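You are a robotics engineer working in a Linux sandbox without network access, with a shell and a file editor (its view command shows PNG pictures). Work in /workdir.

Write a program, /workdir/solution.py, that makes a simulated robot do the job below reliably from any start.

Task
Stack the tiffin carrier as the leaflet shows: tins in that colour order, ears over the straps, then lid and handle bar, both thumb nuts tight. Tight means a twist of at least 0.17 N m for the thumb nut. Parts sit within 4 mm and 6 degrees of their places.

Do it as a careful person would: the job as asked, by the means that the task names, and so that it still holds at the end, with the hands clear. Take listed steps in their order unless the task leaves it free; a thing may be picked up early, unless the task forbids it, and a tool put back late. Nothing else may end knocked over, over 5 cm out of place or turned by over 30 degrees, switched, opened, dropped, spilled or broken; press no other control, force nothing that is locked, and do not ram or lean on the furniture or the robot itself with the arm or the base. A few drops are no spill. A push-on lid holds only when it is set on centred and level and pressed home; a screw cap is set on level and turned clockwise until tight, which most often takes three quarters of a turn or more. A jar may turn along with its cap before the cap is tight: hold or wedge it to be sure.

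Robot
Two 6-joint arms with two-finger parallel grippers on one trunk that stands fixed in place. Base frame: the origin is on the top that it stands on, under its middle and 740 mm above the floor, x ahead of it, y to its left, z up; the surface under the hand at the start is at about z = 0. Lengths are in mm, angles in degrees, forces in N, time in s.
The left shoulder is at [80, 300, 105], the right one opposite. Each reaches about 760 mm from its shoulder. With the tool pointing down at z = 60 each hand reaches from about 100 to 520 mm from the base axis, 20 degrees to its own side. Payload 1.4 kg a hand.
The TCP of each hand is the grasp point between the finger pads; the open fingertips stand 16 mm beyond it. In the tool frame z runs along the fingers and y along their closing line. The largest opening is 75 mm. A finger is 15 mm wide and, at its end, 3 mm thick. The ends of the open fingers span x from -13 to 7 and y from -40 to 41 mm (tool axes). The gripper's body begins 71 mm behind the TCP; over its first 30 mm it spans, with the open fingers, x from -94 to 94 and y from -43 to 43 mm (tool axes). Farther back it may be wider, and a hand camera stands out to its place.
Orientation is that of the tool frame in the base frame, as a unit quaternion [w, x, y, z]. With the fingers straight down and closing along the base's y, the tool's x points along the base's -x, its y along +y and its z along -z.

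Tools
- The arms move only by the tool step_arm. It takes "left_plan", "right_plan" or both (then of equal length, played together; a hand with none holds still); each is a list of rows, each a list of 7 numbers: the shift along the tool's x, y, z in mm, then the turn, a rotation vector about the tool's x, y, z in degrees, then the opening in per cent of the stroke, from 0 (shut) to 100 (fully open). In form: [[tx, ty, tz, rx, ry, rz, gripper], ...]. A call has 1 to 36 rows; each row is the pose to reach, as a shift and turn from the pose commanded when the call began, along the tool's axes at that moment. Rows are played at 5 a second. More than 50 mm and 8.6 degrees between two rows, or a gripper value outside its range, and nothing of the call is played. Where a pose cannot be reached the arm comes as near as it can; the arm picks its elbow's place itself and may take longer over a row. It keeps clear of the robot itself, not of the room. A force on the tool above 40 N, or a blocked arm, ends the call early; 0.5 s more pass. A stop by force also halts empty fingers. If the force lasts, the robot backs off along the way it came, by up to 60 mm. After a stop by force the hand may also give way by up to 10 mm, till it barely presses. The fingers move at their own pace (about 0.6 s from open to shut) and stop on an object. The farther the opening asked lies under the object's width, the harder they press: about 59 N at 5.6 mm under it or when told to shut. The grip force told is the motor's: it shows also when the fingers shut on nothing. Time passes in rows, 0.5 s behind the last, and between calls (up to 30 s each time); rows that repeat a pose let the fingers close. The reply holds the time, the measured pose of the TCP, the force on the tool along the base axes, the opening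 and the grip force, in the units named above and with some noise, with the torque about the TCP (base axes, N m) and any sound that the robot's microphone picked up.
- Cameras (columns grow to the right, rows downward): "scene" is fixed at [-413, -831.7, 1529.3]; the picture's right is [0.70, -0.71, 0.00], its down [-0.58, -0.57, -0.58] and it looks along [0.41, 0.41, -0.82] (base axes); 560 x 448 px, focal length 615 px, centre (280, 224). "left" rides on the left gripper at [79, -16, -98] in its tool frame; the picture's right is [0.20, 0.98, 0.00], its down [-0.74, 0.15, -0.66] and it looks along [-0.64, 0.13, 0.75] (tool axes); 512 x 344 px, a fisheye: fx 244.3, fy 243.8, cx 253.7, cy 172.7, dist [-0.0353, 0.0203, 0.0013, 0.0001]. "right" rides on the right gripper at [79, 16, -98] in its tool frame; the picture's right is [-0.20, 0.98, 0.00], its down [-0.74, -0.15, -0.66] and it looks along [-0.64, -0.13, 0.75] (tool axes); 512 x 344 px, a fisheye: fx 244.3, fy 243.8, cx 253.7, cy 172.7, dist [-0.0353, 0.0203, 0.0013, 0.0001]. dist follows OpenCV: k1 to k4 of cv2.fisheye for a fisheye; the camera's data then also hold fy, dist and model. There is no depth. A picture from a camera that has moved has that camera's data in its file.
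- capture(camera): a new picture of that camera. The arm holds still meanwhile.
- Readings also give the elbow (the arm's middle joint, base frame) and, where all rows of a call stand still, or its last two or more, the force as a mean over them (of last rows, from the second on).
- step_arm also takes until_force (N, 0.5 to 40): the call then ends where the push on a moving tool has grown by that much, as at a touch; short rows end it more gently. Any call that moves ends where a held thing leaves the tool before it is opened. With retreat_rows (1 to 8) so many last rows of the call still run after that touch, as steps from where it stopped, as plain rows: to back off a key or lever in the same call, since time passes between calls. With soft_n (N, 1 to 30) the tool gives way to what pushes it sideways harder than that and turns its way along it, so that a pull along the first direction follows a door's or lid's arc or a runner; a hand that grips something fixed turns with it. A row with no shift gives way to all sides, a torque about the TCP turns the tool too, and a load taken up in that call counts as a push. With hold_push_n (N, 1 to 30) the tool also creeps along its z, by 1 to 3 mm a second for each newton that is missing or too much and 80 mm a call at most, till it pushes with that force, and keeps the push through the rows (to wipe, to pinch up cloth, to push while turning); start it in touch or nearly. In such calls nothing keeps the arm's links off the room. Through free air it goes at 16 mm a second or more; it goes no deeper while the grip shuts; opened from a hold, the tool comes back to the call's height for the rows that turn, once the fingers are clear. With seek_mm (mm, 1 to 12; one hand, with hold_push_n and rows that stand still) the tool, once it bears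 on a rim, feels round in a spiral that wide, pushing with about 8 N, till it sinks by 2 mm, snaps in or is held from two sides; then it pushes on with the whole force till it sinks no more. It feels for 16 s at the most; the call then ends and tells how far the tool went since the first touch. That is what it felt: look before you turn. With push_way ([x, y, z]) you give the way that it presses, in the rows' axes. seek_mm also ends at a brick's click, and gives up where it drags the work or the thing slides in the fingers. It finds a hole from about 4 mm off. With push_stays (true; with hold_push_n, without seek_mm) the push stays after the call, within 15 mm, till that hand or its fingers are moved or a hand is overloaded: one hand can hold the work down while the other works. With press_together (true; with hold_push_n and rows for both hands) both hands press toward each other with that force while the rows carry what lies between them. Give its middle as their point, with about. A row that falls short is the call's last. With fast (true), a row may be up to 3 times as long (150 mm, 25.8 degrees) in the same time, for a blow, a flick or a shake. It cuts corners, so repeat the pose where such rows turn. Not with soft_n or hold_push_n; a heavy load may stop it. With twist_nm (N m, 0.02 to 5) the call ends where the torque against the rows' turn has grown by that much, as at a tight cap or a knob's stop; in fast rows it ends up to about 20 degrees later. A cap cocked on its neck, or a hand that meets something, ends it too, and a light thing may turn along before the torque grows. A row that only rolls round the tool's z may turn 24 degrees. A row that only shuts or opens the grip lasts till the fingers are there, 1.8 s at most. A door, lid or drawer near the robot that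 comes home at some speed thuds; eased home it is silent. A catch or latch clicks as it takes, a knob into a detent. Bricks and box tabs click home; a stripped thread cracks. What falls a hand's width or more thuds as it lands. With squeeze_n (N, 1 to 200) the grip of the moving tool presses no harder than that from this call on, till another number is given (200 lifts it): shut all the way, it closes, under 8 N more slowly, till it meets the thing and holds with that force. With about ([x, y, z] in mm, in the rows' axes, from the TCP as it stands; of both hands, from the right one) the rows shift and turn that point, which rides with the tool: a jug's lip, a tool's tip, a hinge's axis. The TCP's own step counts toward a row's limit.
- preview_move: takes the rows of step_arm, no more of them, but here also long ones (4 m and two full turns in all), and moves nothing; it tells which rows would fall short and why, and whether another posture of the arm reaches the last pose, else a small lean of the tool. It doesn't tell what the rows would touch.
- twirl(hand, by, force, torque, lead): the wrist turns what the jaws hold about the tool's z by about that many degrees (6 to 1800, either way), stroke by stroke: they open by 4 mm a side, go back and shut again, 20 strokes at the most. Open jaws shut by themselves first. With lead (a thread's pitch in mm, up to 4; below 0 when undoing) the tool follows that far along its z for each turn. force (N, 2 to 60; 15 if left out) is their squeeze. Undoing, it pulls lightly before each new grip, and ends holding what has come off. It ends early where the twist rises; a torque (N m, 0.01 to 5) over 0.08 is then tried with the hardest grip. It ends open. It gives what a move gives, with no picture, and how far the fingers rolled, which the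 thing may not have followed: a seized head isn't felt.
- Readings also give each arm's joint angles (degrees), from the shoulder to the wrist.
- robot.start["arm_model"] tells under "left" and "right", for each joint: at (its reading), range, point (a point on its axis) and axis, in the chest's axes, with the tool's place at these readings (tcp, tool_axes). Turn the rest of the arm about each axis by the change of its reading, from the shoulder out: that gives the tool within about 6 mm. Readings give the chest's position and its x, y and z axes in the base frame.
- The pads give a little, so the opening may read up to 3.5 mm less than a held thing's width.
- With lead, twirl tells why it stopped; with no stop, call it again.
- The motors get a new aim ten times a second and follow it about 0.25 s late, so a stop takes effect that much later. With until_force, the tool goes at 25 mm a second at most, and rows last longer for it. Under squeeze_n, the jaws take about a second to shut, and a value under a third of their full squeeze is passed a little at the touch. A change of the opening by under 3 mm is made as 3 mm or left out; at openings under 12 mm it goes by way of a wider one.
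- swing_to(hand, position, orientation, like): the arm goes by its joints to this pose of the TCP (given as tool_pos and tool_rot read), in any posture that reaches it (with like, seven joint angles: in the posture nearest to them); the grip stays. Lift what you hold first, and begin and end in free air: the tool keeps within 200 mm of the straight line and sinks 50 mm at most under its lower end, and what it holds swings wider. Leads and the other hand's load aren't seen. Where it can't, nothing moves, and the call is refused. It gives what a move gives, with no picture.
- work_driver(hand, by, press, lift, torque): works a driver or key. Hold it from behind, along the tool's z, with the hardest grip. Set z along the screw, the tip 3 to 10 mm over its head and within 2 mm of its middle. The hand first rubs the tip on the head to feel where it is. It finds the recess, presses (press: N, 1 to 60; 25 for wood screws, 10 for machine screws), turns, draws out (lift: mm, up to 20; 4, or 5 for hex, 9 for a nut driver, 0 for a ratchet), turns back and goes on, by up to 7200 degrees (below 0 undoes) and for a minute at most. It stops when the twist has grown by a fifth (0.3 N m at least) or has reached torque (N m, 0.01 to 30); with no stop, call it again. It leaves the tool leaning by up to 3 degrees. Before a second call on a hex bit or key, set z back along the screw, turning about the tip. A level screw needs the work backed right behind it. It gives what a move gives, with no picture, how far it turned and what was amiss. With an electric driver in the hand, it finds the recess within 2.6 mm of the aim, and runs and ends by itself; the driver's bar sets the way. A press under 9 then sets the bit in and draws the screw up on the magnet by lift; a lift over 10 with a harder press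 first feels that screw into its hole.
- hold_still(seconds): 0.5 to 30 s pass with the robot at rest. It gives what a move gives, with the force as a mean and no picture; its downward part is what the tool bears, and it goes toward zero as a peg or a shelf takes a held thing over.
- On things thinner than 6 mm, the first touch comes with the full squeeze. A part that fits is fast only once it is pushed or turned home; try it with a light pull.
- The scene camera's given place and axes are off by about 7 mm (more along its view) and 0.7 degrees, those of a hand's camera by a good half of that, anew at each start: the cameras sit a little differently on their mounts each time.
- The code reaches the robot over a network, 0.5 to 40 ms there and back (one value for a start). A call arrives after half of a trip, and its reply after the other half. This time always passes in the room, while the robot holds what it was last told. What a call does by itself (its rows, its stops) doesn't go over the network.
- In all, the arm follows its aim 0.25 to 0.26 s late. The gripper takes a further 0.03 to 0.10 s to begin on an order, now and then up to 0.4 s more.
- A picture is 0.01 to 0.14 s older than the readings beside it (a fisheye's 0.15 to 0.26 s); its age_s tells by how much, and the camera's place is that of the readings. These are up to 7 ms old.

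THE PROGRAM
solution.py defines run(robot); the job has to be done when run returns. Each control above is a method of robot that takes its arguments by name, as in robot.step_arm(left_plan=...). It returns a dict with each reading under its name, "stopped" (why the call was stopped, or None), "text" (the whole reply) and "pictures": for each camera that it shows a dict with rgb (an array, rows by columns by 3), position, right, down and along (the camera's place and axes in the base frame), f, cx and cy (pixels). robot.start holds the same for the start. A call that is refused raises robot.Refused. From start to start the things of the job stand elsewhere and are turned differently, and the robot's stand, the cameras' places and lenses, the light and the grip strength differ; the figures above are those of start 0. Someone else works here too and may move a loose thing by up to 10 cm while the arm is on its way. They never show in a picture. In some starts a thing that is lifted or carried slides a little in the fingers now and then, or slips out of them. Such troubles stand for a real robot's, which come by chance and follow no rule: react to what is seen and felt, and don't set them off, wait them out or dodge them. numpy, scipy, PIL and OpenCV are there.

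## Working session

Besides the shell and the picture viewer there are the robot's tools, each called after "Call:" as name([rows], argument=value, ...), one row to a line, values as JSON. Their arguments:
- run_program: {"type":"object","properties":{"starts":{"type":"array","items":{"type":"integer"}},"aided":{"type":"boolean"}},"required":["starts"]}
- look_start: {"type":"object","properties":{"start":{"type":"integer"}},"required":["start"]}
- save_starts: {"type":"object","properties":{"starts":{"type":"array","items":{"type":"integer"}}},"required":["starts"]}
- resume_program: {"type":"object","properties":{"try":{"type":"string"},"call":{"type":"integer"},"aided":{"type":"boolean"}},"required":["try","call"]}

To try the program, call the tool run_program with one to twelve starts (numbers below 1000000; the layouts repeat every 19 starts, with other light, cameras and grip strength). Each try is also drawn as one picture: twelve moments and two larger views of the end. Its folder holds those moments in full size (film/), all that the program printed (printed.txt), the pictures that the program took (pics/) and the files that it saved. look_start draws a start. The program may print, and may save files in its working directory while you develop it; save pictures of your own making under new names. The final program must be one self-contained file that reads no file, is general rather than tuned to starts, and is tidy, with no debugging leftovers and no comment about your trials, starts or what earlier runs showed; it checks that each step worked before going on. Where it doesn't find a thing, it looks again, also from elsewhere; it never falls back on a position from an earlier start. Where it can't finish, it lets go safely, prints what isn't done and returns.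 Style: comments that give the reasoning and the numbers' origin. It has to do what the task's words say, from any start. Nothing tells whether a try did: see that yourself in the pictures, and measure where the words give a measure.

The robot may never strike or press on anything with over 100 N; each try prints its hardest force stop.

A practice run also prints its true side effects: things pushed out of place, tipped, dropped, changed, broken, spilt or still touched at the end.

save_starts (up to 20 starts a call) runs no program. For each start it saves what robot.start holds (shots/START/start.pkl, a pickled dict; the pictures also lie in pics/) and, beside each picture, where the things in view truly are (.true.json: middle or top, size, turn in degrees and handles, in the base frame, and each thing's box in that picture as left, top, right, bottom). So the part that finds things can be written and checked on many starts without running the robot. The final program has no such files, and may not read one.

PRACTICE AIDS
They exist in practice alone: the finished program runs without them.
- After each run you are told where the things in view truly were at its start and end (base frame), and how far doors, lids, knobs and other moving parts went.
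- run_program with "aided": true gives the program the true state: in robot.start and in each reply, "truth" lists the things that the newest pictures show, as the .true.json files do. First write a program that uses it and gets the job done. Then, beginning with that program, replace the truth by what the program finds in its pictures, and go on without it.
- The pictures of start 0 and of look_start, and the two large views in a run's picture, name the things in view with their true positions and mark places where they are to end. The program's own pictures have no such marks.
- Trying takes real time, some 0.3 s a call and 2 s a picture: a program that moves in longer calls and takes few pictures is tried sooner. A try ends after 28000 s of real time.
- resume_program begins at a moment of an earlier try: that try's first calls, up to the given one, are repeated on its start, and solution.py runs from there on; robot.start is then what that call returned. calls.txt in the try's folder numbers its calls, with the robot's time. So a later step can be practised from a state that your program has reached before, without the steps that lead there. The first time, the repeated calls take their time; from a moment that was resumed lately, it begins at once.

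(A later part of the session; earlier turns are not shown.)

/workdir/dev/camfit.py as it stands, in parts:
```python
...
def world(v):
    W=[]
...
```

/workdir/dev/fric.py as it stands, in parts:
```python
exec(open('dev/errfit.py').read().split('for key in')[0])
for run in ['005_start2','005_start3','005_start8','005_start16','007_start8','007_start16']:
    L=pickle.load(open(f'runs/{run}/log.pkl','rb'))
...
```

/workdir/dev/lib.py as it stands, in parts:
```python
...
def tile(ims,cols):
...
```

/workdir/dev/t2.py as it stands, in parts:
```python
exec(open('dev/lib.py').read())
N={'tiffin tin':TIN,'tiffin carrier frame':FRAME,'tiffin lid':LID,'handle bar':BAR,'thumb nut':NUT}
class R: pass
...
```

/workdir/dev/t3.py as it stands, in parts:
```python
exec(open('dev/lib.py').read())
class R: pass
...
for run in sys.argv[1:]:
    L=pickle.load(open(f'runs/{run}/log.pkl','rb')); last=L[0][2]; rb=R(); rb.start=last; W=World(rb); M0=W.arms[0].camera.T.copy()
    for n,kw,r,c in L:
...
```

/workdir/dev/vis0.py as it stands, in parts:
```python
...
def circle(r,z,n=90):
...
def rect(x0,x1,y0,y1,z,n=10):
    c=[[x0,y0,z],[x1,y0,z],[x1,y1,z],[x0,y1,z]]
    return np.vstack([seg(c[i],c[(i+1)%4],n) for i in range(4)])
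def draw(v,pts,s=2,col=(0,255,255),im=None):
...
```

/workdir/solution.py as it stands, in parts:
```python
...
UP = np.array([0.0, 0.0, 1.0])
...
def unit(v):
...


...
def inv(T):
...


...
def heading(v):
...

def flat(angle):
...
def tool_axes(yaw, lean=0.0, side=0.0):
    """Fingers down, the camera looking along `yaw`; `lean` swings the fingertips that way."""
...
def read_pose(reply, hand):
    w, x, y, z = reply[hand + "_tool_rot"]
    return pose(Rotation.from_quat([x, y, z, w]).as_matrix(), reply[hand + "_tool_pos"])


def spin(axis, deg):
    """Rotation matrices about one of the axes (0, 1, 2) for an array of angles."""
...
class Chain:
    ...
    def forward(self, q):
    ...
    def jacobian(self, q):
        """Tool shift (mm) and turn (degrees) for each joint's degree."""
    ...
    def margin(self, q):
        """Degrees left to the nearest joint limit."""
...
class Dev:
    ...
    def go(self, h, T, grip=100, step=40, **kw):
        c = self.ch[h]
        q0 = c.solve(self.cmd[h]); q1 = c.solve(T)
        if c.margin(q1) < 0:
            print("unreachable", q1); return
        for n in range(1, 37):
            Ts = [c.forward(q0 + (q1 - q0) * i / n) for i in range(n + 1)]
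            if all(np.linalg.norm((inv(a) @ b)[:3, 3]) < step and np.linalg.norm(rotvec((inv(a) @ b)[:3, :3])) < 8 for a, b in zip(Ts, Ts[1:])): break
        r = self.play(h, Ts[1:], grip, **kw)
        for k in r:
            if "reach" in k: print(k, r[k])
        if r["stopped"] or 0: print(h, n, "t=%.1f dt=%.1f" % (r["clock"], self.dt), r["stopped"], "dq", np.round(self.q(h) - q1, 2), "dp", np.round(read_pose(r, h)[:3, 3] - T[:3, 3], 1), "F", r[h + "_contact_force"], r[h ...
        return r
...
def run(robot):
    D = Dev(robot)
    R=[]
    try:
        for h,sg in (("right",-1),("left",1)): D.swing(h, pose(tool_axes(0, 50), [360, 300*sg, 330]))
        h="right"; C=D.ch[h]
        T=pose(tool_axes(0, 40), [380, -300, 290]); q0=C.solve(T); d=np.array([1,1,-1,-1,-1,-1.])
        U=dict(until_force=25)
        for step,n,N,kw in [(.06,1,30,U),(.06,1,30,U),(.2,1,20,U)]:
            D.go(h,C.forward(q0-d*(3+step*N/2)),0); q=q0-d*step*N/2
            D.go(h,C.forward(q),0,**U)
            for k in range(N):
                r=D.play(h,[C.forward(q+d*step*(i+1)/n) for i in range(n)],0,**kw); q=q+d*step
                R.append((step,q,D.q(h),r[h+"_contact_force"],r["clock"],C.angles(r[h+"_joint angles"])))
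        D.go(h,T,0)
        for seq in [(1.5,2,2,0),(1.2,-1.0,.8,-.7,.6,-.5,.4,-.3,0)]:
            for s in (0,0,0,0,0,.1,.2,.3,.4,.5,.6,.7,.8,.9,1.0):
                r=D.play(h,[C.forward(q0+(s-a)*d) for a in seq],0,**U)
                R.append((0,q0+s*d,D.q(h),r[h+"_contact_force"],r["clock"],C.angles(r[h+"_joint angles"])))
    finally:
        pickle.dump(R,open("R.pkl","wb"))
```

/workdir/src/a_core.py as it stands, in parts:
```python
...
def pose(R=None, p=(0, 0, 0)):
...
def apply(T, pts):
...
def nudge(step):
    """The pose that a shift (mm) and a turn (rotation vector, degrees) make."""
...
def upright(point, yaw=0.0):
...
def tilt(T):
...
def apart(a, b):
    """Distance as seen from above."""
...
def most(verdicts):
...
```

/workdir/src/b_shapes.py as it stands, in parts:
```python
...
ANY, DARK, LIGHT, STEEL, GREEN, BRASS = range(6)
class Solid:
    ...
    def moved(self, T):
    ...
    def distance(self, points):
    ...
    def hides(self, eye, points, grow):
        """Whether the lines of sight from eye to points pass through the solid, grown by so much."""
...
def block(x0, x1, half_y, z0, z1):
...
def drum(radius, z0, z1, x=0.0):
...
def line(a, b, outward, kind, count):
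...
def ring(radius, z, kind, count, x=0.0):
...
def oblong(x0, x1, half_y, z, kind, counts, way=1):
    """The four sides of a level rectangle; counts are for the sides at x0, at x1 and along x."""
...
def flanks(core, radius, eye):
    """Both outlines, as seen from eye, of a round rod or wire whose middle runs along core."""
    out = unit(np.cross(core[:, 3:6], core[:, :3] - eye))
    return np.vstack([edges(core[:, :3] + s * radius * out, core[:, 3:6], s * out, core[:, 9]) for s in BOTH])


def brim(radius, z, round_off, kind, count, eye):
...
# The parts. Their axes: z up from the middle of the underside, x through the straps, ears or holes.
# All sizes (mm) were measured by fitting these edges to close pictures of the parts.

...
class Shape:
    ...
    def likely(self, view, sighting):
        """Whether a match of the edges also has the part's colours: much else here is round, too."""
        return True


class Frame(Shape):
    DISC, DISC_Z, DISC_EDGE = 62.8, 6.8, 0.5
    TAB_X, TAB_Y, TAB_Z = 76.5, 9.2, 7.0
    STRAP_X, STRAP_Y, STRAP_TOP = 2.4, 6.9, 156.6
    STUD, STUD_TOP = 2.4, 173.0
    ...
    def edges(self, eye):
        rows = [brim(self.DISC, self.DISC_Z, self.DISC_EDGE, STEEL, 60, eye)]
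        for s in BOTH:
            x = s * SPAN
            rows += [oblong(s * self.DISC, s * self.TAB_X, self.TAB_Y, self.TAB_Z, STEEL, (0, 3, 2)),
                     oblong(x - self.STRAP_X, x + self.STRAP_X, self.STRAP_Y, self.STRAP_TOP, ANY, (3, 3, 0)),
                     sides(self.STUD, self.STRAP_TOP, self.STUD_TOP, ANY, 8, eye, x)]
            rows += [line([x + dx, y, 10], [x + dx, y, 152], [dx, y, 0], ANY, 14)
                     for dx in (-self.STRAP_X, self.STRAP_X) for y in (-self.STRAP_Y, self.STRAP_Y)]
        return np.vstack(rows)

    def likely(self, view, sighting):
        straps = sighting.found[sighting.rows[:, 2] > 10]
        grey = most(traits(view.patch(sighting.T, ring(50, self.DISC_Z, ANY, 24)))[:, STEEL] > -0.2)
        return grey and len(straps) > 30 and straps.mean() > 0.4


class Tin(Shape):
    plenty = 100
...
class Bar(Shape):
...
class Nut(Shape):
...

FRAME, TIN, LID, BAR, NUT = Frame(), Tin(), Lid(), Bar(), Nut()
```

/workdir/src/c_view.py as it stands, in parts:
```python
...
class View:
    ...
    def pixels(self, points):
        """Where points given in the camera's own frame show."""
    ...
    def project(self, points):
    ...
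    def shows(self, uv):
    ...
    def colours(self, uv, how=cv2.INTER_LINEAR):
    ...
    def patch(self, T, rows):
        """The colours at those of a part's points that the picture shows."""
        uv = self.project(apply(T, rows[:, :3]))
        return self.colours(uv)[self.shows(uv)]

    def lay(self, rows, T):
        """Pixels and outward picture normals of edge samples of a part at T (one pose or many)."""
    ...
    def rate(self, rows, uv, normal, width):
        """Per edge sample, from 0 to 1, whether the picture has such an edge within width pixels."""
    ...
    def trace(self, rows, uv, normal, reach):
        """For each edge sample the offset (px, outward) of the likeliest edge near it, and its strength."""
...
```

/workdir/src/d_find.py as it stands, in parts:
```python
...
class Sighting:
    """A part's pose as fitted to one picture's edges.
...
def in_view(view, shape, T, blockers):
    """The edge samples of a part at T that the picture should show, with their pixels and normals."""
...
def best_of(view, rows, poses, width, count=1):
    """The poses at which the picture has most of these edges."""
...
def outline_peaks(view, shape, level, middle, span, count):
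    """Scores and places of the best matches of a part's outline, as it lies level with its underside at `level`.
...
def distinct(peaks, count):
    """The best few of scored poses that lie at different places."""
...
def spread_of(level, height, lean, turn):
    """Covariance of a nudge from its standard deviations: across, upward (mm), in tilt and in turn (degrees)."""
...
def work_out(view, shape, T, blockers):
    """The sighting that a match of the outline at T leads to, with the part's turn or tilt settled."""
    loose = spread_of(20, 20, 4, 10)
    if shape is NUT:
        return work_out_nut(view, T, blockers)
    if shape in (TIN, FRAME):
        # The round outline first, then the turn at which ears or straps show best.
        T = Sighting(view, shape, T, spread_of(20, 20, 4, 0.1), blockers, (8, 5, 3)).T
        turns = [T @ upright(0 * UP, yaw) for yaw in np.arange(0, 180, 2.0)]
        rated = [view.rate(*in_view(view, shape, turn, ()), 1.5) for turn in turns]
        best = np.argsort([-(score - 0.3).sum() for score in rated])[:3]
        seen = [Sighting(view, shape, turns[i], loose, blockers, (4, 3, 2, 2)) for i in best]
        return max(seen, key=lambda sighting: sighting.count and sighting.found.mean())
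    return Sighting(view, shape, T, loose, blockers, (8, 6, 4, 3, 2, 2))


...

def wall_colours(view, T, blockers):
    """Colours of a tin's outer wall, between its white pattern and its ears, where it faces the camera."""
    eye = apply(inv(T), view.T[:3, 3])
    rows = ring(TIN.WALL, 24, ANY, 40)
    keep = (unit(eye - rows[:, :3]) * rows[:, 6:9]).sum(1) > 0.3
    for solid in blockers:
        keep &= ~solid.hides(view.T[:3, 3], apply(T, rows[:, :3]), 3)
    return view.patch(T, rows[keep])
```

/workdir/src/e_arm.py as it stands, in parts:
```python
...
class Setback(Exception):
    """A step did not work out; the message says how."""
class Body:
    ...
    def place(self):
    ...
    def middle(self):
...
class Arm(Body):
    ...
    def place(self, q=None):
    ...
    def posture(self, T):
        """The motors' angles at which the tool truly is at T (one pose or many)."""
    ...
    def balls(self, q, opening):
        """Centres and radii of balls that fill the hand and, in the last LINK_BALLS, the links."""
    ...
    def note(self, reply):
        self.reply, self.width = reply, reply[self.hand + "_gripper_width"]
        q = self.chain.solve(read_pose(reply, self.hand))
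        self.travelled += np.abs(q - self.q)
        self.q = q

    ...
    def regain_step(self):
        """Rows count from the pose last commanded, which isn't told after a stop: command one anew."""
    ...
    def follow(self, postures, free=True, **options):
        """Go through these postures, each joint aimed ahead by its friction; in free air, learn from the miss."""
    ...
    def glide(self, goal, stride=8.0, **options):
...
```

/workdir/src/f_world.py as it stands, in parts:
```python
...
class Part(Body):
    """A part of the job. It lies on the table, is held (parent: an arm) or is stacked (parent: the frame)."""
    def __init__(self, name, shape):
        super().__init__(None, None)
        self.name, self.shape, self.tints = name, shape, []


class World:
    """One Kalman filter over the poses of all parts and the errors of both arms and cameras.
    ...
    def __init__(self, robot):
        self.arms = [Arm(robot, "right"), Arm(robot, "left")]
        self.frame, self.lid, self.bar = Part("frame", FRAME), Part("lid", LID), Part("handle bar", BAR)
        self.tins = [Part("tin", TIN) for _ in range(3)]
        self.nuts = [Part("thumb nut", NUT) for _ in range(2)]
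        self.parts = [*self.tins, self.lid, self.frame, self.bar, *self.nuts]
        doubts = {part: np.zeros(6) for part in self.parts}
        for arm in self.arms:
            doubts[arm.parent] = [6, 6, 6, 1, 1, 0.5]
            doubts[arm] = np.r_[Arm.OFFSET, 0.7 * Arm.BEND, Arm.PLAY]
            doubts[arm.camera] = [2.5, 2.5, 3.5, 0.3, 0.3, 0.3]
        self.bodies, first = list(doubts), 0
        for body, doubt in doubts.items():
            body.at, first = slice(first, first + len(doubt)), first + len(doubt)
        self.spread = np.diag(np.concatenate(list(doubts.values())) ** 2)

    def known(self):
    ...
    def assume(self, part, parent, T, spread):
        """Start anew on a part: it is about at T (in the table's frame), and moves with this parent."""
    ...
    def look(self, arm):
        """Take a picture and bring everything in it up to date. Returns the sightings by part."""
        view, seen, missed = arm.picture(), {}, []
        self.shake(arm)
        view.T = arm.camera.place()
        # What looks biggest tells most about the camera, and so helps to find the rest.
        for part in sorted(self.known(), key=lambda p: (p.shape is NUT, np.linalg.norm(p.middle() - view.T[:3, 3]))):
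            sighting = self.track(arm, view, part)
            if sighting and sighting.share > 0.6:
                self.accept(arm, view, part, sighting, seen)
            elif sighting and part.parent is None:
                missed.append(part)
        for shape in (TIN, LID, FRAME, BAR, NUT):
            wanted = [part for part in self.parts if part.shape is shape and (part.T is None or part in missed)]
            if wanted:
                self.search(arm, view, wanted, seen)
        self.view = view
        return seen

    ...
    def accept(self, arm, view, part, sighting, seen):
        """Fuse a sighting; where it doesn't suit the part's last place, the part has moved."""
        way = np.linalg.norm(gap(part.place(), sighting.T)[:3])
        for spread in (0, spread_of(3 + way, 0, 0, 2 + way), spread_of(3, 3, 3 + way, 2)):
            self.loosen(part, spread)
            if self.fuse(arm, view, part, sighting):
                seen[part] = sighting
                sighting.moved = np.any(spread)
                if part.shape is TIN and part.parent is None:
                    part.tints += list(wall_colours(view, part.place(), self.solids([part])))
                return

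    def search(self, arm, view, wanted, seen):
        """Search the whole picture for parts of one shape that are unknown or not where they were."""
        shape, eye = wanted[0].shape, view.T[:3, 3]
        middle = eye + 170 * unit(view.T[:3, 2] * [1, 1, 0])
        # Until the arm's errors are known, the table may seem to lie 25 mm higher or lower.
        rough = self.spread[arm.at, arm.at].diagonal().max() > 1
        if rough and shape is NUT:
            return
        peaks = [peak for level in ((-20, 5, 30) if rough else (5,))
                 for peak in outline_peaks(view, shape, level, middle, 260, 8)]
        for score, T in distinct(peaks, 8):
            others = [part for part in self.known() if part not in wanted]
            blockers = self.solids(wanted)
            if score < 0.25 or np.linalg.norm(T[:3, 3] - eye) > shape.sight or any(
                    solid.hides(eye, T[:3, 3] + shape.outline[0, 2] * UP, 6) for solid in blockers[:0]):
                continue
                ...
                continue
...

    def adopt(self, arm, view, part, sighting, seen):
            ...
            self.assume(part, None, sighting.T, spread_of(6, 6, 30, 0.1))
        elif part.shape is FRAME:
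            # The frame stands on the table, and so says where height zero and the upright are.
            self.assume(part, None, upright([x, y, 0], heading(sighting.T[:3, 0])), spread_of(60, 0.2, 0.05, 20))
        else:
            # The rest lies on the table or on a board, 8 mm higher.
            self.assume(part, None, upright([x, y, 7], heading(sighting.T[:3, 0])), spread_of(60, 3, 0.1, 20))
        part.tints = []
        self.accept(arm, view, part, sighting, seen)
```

View /workdir/dev/a.png

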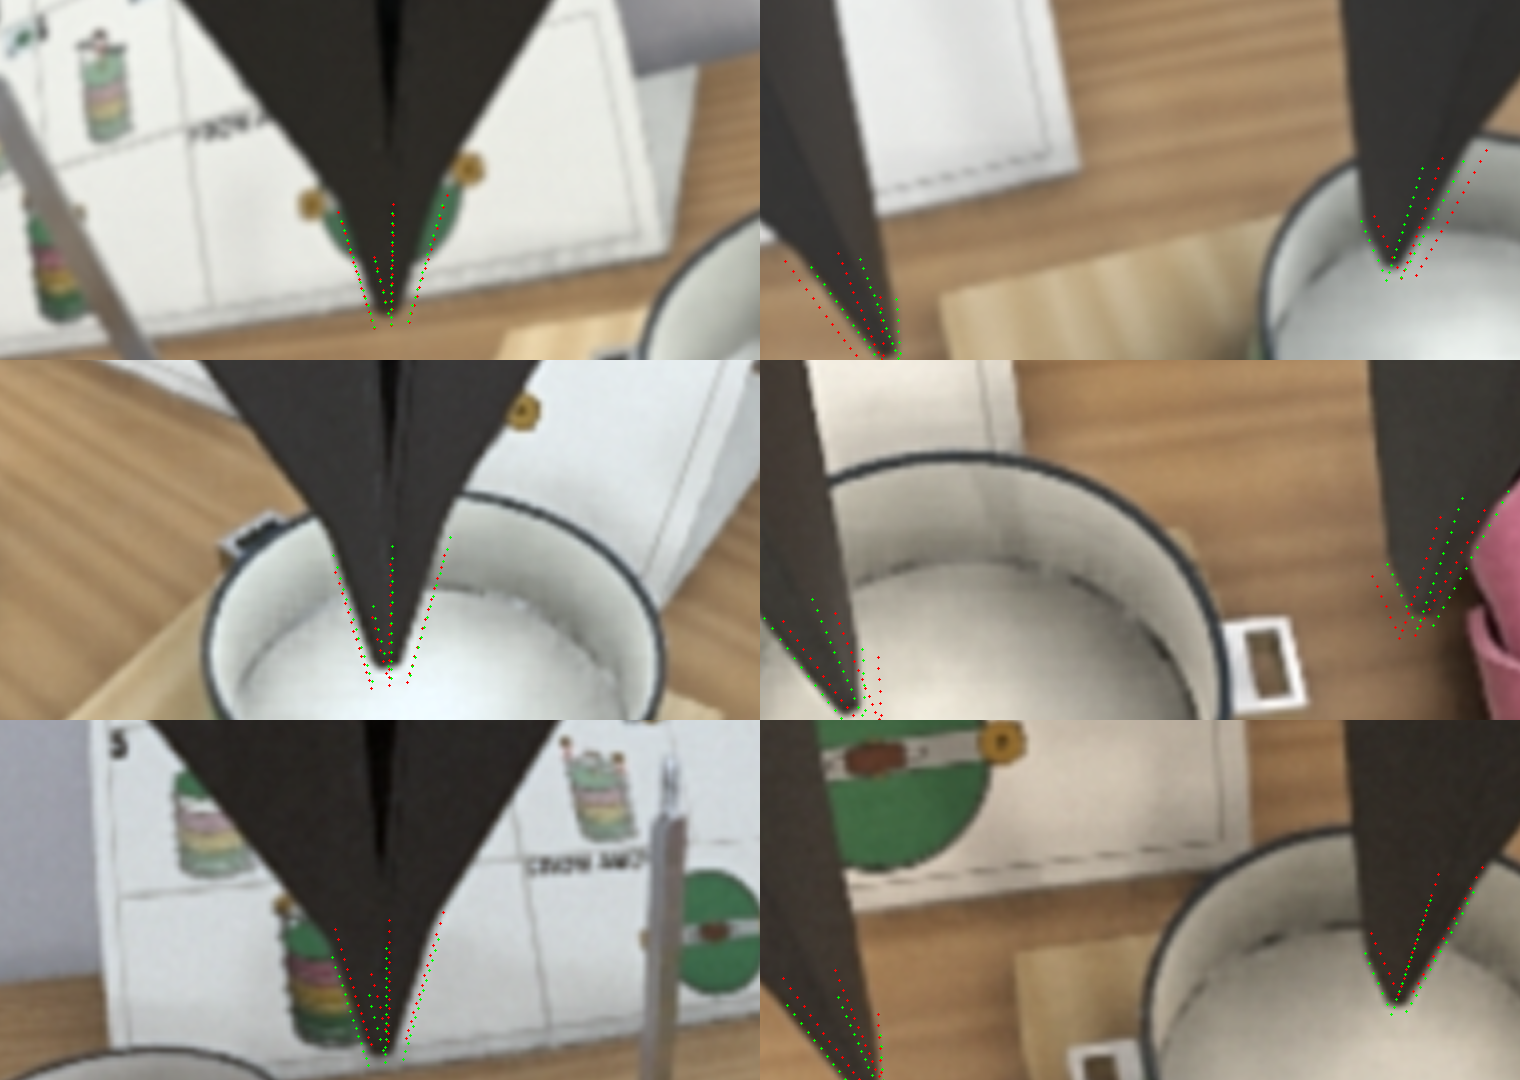

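```bash
cd /workdir && sed -i 's/doubts\[arm.camera\] = \[2.5, 2.5, 3.5, 0.3, 0.3, 0.3\]/doubts[arm.camera] = [2.5, 2.5, 6, 0.3, 0.3, 0.3]/' src/f_world.py && cat > dev/t4.py <<'E'
exec(open('dev/lib.py').read())
class R: pass
V=[]
for run in ['007_start8','007_start16']:
    L=pickle.load(open(f'runs/{run}/log.pkl','rb')); last=L[0][2]; rb=R(); rb.start=last; W=World(rb); vs=[]; truth={}
    for n,kw,r,c in L:
        if n!='capture': last=r; continue
        for x in r['truth']: truth[x['name']]=x
        arm=W.arms[0]; rb.hold_still=lambda **k:last; rb.capture=lambda **k:r
        seen=W.look(arm); W.view.T=inv(pose(None,W.frame.middle()-np.r_[truth['tiffin carrier frame']['centre'][:2],0]))@W.view.T if W.frame.T is not None else W.view.T; vs.append(W.view)
    x=truth['tiffin carrier leaflet']; print(x)
    V.append((upright([*x['centre'][:2],0],x['yaw']+90)@pose(None,[-96.5,0,0]),vs[6:]))
def E(p):
    lean,w,h,z0=p
    up=np.array([np.sin(np.radians(lean)),0,np.cos(np.radians(lean))]); o=UP*z0
    return np.vstack([line(o+[0,-w,0],o+[0,w,0],-up,LIGHT,30),line(o+up*h+[0,-w,0],o+up*h+[0,w,0],up,ANY,30)]+[line(o+[0,s*w,0],o+up*h+[0,s*w,0],[0,s,0],ANY,20) for s in BOTH])
x=np.r_[27,210,297,0,np.zeros(6)]
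for reach in (10,8,6,4,3,2):
    D=[]
    for i,(T,vs) in enumerate(V):
        for v in vs:
            e=E(x[:4]); uv,n=v.lay(e,T@upright([*x[4+3*i:6+3*i],0],x[6+3*i])); off,st=v.trace(e,uv,n,reach); D.append((i,v,uv+n*off[:,None],n,st>.3))
    def res(x): return np.concatenate([((v.project(apply(V[i][0]@upright([*x[4+3*i:6+3*i],0],x[6+3*i]),E(x[:4])[:,:3]))-p)*n).sum(1)[k] for i,v,p,n,k in D])
    r=least_squares(res,x,loss='cauchy',f_scale=reach/4); x=r.x; print(x,np.median(abs(r.fun)))
ims=[]
for i,(T,vs) in enumerate(V):
    T=T@upright([*x[4+3*i:6+3*i],0],x[6+3*i]); up=np.array([np.sin(np.radians(x[0])),0,np.cos(np.radians(x[0]))])
    a,b=np.meshgrid(np.arange(230,-230,-.6),np.arange(320,-20,-.6)); P=apply(T,a[...,None]*[0,1,0]+b[...,None]*up+UP*x[3])
    for v in sorted(vs,key=lambda v:-v.shows(v.project(P[::9,::9])).mean())[:2]:
        im=np.clip(v.colours(v.project(P),cv2.INTER_CUBIC),0,255).astype(np.uint8)[...,::-1].copy()
        for y in range(-200,201,50): cv2.putText(im,str(y),(int((230-y)/.6),10),0,.35,(0,0,255))
        for y in range(0,301,50): cv2.putText(im,'_'+str(y),(0,int((320-y)/.6)),0,.35,(0,0,255))
        ims.append(im)
cv2.imwrite('dev/a.png',tile(ims,2))
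E
export OMP_NUM_THREADS=1 OPENBLAS_NUM_THREADS=1; python3 dev/t4.py
```

```text
{'name': 'tiffin carrier leaflet', 'centre': [623.0, -82.0, 133.0], 'size': [420.0, 193.0, 265.0], 'yaw': -91.0, 'tilt': 0, 'foot_top_z': [0.0, 265.0]}
{'name': 'tiffin carrier leaflet', 'centre': [624.0, -155.0, 133.0], 'size': [420.0, 193.0, 265.0], 'yaw': -93.0, 'tilt': 0, 'foot_top_z': [0.0, 265.0]}
[ 29.77 211.20 300.91   3.21   0.74   1.79  -0.03  -9.46  -3.57   0.66] 0.4957415308880986
[ 30.10 210.97 301.03   3.94   0.19   1.51   0.03 -16.22  -7.31   1.47] 0.40635134064590883
[ 29.97 210.84 301.25   3.96   0.30   1.36   0.08 -20.61 -10.18   1.57] 0.2920302699904449
[ 29.96 210.78 301.71   4.12   0.23   1.22   0.14 -22.62 -11.73   1.97] 0.20650730834431127
[ 29.96 210.76 301.69   4.19   0.22   1.15   0.16 -23.23 -12.05   2.04] 0.1748154556750926
[ 29.99 210.69 301.69   4.28   0.18   1.05   0.19 -23.76 -12.22   2.21] 0.1625335176944982
```

View /workdir/dev/a.png

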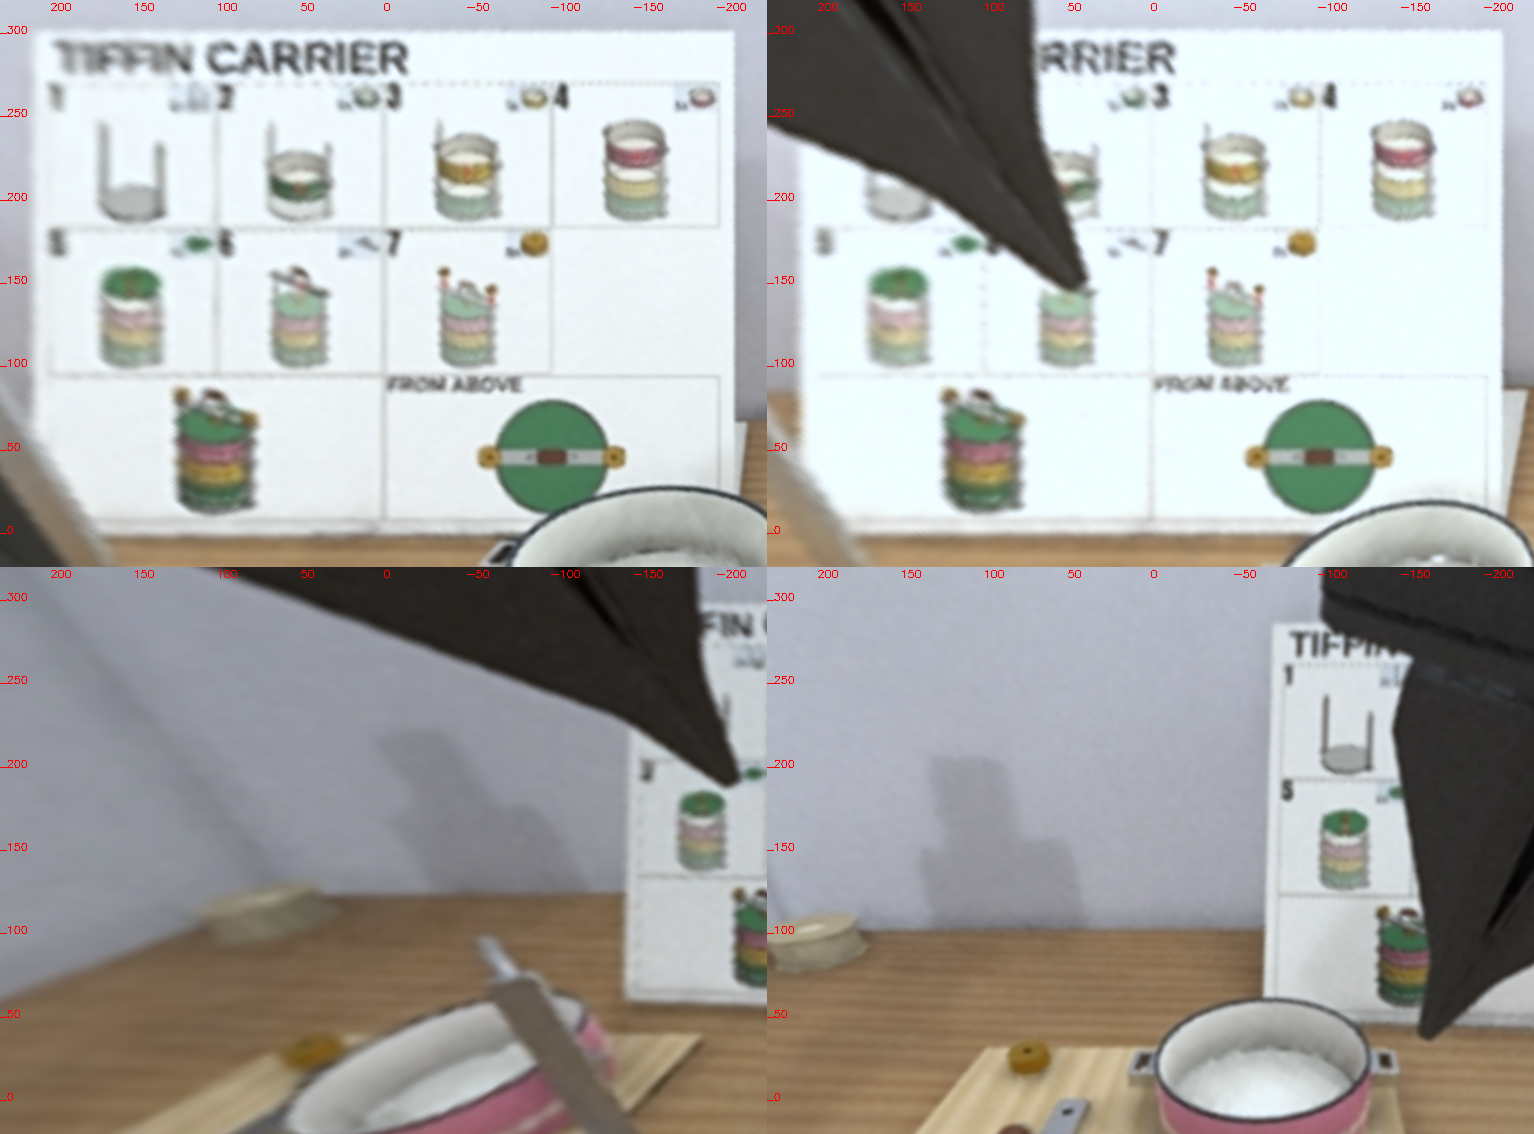

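```bash
cd /workdir && export OMP_NUM_THREADS=1 OPENBLAS_NUM_THREADS=1; python3 dev/t2.py 007_start16 | cut -c1-7,46-200 | awk 'NR<9 || NR>26'; python3 dev/t2.py 007_start16 | tail -9
```

```text
r 3.9s tin 0.88/153 1 frame 0.83/60 28
r 2.4s tin 0.86/158 8 lid 1.00/76 4
r 0.8s lid 0.86/76 11 tin 0.87/95 3
r 0.7s lid 1.00/20 1 tin 0.94/158 4
r 0.8s lid 1.00/25 2 tin 0.97/158 2
r 2.0s tin 0.99/87 5 tin 0.63/110 3
r 1.8s tin 0.85/156 8
r 0.6s tin 0.96/139 6 tin 0.97/80 4 lid 0.71/76 1 bar 0.98/43 3
[ 2.69  0.08 -0.35 -1.12 -1.29 -1.93] [ 0.00  0.05  0.06  0.34  1.03  0.48] [  77.95   15.08 -101.73]
[ 0.00  0.00  0.00  0.00  0.00  0.00] [ 0.00  0.04  0.07  0.30  0.50  0.50] [ 77.53 -16.83 -98.34]
tin [ 935.79   86.23   92.65]
tin [ 59.48  82.76  55.00]
tin [ 950.52  126.04   41.40]
lid [ 5
frame [.0 
handle 0.0 
thumb n.3 
[ 2.69 -1.22 -8.66 -0.16 -0.92 -0.17] [-0.27  0.08 -0.35 -1.12 -1.29 -1.93] [ 0.00  0.05  0.06  0.34  1.03  0.48] [  77.95   15.08 -101.73]
[ 0.00  0.00  0.00  0.00  0.00  0.00] [ 0.00  0.00  0.00  0.00  0.00  0.00] [ 0.00  0.04  0.07  0.30  0.50  0.50] [ 77.53 -16.83 -98.34]
tin [ 9.23 -5.12 -8.00] yaw -0.7 tilt 0.1 [ 135.79   86.23   92.65]
tin [ 5.28 -5.24 -7.02] yaw -0.4 tilt 0.1 [ 59.48  82.76  55.00]
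tin [ 9.53 -3.17 -8.07] yaw -0.9 tilt 0.1 [ 150.52  126.04   41.40]
lid [ 5.48 -2.93 -7.18] yaw -25.1 tilt 0.1 
frame [-60.26 277.49   0.16] yaw -46.4 tilt 0.0 
handle bar [11.15 -4.83 -8.43] yaw -1.0 tilt 0.0 
thumb nut [10.63 -4.12 -8.04] yaw 90.0 tilt 1.3 
```

```bash
cd /workdir && python3 - <<'E'
s=open('src/b_shapes.py').read()
s=s.replace('''    out = unit(np.cross(core[:, 3:6], core[:, :3] - eye))
    return''','''    out = unit(np.cross(core[:, 3:6], core[:, :3] - eye))
    # Blur keeps the two edges of a thin line about a pixel (0.004 rad) from its middle.
    radius = np.maximum(radius, 0.004 * np.linalg.norm(core[:, :3] - eye, axis=1, keepdims=True))
    return''')
s=s.replace('''        return grey and len(straps) > 30 and straps.mean() > 0.4
''','''        # A tin's white inside is much like the disc, but has a dark rim all round.
        rim = ring(self.DISC + 2.9, self.DISC_Z, DARK, 40)
        uv, normal = view.lay(rim, sighting.T)
        rimmed = most((view.rate(rim, uv, normal, 1.3) > 0.3)[view.shows(uv)])
        return grey and not rimmed and len(straps) > 30 and straps.mean() > 0.5
''')
s=s.replace('''FRAME, TIN, LID, BAR, NUT = Frame(), Tin(), Lid(), Bar(), Nut()
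''','''class Leaflet(Shape):
    """An A3 sheet that leans back by 30 degrees. Its origin is under its lower edge's middle, x points into it."""
    sight = 700.0
    SHEET = pose(spin(1, -60), [0, 0, 4.3])  # on the sheet, x runs up it and y to the left
    HIGH, HALF = 301.7, 210.7
    LID_AT, LID = (46.0, -101.0), 34.0  # the green lid in the drawing "from above"
    STACK_AT, BANDS = 103.0, (22.0, 35.5, 48.0)  # the finished carrier, and its tins from the lowest up

    def __init__(self):
        lid = ring(self.LID, 0, GREEN, 20)
        lid[:, :2] += self.LID_AT
        rows = np.vstack([oblong(0, self.HIGH, self.HALF, 0, LIGHT, (20, 12, 12)), lid[np.abs(lid[:, 6]) > 0.3]])
        self.outline = np.c_[apply(self.SHEET, rows[:, :3]), rows[:, 3:6] @ self.SHEET[:3, :3].T,
                             rows[:, 6:9] @ self.SHEET[:3, :3].T, rows[:, 9]]
        self.solids = [block(0, self.HIGH, self.HALF, -6, 0).moved(self.SHEET), block(70, 193, self.HALF, 0, 110)]

    def edges(self, eye):
        return self.outline

    def likely(self, view, sighting):
        return most(sighting.found[sighting.rows[:, 9] == GREEN])

    def swatches(self, eye):
        return [apply(self.SHEET, [[up, self.STACK_AT + y, 0.5] for y in range(-10, 11, 2)]) for up in self.BANDS]


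FRAME, TIN, LID, BAR, NUT, LEAFLET = Frame(), Tin(), Lid(), Bar(), Nut(), Leaflet()
''')
s=s.replace('''        return True

''','''        return True

    def swatches(self, eye):
        """Sets of points whose colours matter."""
        return []

''',1)
s=s.replace('''        return np.vstack(rows)


class Lid''','''        return np.vstack(rows)

    def swatches(self, eye):
        # The outer wall between its white pattern and its ears, where it faces the camera.
        rows = ring(self.WALL, 24, ANY, 40)
        return [rows[(unit(eye - rows[:, :3]) * rows[:, 6:9]).sum(1) > 0.3, :3]]


class Lid''')
open('src/b_shapes.py','w').write(s)

s=open('src/d_find.py').read()
s=s[:s.index('def wall_colours')]+'''def leaflet_peaks(view):
    """The likeliest places of the leaflet, which stands at the back of the table and faces the robot."""
    x, y, yaw = np.mgrid[420:640:10, -400:400:10, -24:25:6].reshape(3, -1)
    poses = upright(np.c_[x, y, 0 * x], yaw)
    poses = poses[view.shows(view.project((poses @ LEAFLET.SHEET @ [*LEAFLET.LID_AT, 0, 1])[:, :3]))]
    return [(1.0, T) for T in best_of(view, LEAFLET.outline[::2], poses, 5, 3)] if len(poses) else []
'''
s=s.replace('''    return Sighting(view, shape, T, loose, blockers, (8, 6, 4, 3, 2, 2))''','''    return Sighting(view, shape, T, loose, blockers, (10, 8, 6, 4, 3, 2, 2))''')
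open('src/d_find.py','w').write(s)

s=open('src/c_view.py').read()
s=s.replace("uv = self.project(apply(T, rows[:, :3]))\n        return self.colours","uv = self.project(apply(T, rows[:, :3]))\n        return self.colours")
open('src/c_view.py','w').write(s)

s=open('src/f_world.py').read()
s=s.replace('''        self.name, self.shape, self.tints = name, shape, []
''','''        self.name, self.shape = name, shape
        self.tints = {}  # colours seen so far, by swatch
        self.credit = 0  # rises with each sighting and falls with each miss; below zero its place is forgotten

    def hue(self, swatch=0):
        """Its colour's direction away from grey, which paper and enamel share under any light."""
        colour = np.median(self.tints[swatch], axis=0)
        return unit(colour - colour.mean())
''')
s=s.replace('''        self.parts = [*self.tins, self.lid, self.frame, self.bar, *self.nuts]''','''        self.leaflet = Part("leaflet", LEAFLET)
        self.parts = [*self.tins, self.lid, self.frame, self.leaflet, self.bar, *self.nuts]''')
s=s.replace('''            elif sighting and part.parent is None:
                missed.append(part)
        for shape in (TIN, LID, FRAME, BAR, NUT):''','''            elif sighting and part.parent is None and sighting.count >= part.shape.plenty:
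                missed.append(part)
        for shape in (TIN, LID, FRAME, LEAFLET, BAR, NUT):''')
s=s.replace('''        self.view = view
''','''        for part in set(missed) - set(seen):
            part.credit -= 1
            if part.credit < 0 and not any(other.parent is part for other in self.parts):
                part.T = None
        self.view = view
''')
s=s.replace('''                if part.shape is TIN and part.parent is None:
                    part.tints += list(wall_colours(view, part.place(), self.solids([part])))
                return
''','''                part.credit = min(part.credit + 1, 3)
                self.sample_colours(view, part)
                return

    def sample_colours(self, view, part):
        T, eye = part.place(), view.T[:3, 3]
        for index, points in enumerate(part.shape.swatches(apply(inv(T), eye))):
            for solid in self.solids([part]):
                points = points[~solid.hides(eye, apply(T, points), 3)]
            for colour in view.patch(T, points):
                part.tints.setdefault(index, []).append(colour)
''')
s=s.replace('''        if rough and shape is NUT:
            return
        peaks = [peak for level in ((-20, 5, 30) if rough else (5,))
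                 for peak in outline_peaks(view, shape, level, middle, 260, 8)]
        for score, T in distinct(peaks, 8):''','''        if rough and shape in (NUT, LEAFLET):
            return
        if shape is LEAFLET:
            peaks = leaflet_peaks(view)
        else:
            peaks = distinct([peak for level in ((-20, 5, 30) if rough else (5,))
                              for peak in outline_peaks(view, shape, level, middle, 260, 8)], 8)
        for score, T in peaks:''')
s=s.replace(''' > shape.sight or any(
                    solid.hides(eye, T[:3, 3] + shape.outline[0, 2] * UP, 6) for solid in blockers[:0]):''',''' > shape.sight:''')
s=s.replace('''        elif part.shape is FRAME:
            # The frame stands on the table, and so says where height zero and the upright are.
            self.assume(part, None, upright([x, y, 0], heading(sighting.T[:3, 0])), spread_of(60, 0.2, 0.05, 20))
        else:
            # The rest lies on the table or on a board, 8 mm higher.
            self.assume(part, None, upright([x, y, 7], heading(sighting.T[:3, 0])), spread_of(60, 3, 0.1, 20))
        part.tints = []
''','''        else:
            # Frame and leaflet stand on the table, the rest mostly on boards, 8 mm higher.
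            z = 0 if part.shape in (FRAME, LEAFLET) else 8
            self.assume(part, None, upright([x, y, z], heading(sighting.T[:3, 0])), spread_of(60, 3, 0.1, 20))
        part.tints, part.credit = {}, 0
''')
s=s.replace("rough = self.spread[arm.at, arm.at].diagonal().max() > 1","rough = self.spread[arm.at, arm.at].diagonal().max() > 1")
open('src/f_world.py','w').write(s)
E
cat > src/g_plan.py <<'E'


# ---------------------------------------------------------------- planning

# The camera mast between the arms, which leans back.
MAST = [drum(55, 0, 200), drum(70, 200, 600, -70)]
# Until the table has been seen, all of this may be taken: the frame is 173 mm high, the leaflet 265.
UNSEEN = [block(130, 900, 900, 0, 180), block(540, 900, 900, 0, 275)]


class Planner:
    """Finds postures and ways for the arms that keep clear of everything known."""

    def __init__(self, world):
        self.world = world

    def room(self, arm, q, opening=None, without=(), floor=0.0):
        """The least distance (mm) from the arm and what it holds to anything else, for each of the postures q."""
        centres, radii = arm.balls(q, arm.width if opening is None else opening)
        hand, links = slice(None, -Arm.LINK_BALLS), slice(-6, None)
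        own = np.linalg.norm(centres[:, hand, None] - centres[:, None, links], axis=-1)
        least = (own - radii[hand, None] - radii[links]).min((1, 2)) + 10
        centres, radii = centres[:, :-3], radii[:-3]
        if arm.held and arm.held not in without:
            load = arm.held.shape.balls
            centres = np.concatenate([centres, apply(arm.place(q) @ arm.held.T, load[:, :3])], 1)
            radii = np.r_[radii, load[:, 3]]
        free = centres[..., 2] - floor
        unseen = self.world.frame.T is None or self.world.leaflet.T is None
        for solid in self.world.solids([arm.held, *without]) + MAST + UNSEEN * unseen:
            free = np.minimum(free, solid.distance(centres))
        other = next(a for a in self.world.arms if a is not arm)
        for centre, radius in zip(*other.balls(other.q, other.width)):
            if radius > 10 or radius < 1.5:
                free = np.minimum(free, np.linalg.norm(centres - centre, axis=-1) - radius - 15)
        return np.minimum(least, (free - radii).min(1))

    def route(self, arm, goal, opening):
        """Postures, one a row, of a curve to the goal that rises as far as it has to."""
        ends = np.array([arm.q, goal])
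        rises = [np.linalg.pinv(arm.chain.jacobian(q)[:3]) @ UP for q in ends]
        s = np.linspace(0, 1, 41)[:, None]
        # Cloth and other things that aren't part of the job lie up to 60 mm high.
        at_ends = self.room(arm, ends, opening, floor=45)
        for attempt, height in enumerate([0, 40, 90, 160, 250, 350] + list(CHANCE.uniform(30, 400, 60))):
            pulls = ends + height * np.array(rises) * (CHANCE.uniform(0.2, 1.2, (2, 1)) if attempt > 5 else 1)
            via = pulls.mean(0) + (CHANCE.normal(0, 30, 6) if attempt > 5 else 0)
            corners = (ends[0], pulls[0], via, pulls[1], ends[1])
            path = sum(k * s ** i * (1 - s) ** (4 - i) * q for i, (k, q) in enumerate(zip((1, 4, 6, 4, 1), corners)))
            if arm.chain.margin(path).min() < min(2, arm.chain.margin(ends).min() - 0.01):
                continue
            poses = arm.chain.forward(path)
            steps = gap(poses[:-1], poses[1:])
            shift, turn = np.linalg.norm(steps[:, :3], axis=1), np.linalg.norm(steps[:, 3:], axis=1)
            gone = np.r_[0, np.cumsum(shift)]
            needed = np.minimum(np.minimum(at_ends[0] + 0.15 * gone, at_ends[1] + 0.15 * (gone[-1] - gone)), 22) - 2
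            if (self.room(arm, path, opening, floor=45) >= needed).all():
                # Rows of 40 mm or 7.5 degrees, shorter at both ends so that nothing is jerked.
                effort = np.r_[0, np.cumsum(np.maximum(shift / 40, turn / 7.5))]
                rows = np.arange(int(effort[-1]) + 3)
                pace = np.cumsum(np.minimum(0.35 + 0.4 * np.minimum(rows, rows[::-1]), 1))
                return np.array([np.interp(pace / pace[-1] * effort[-1], effort, joint) for joint in path.T]).T
        return None

    def travel(self, arm, goal, opening=None):
        """Move through free air to a posture."""
        if not arm.in_step:
            arm.regain_step()
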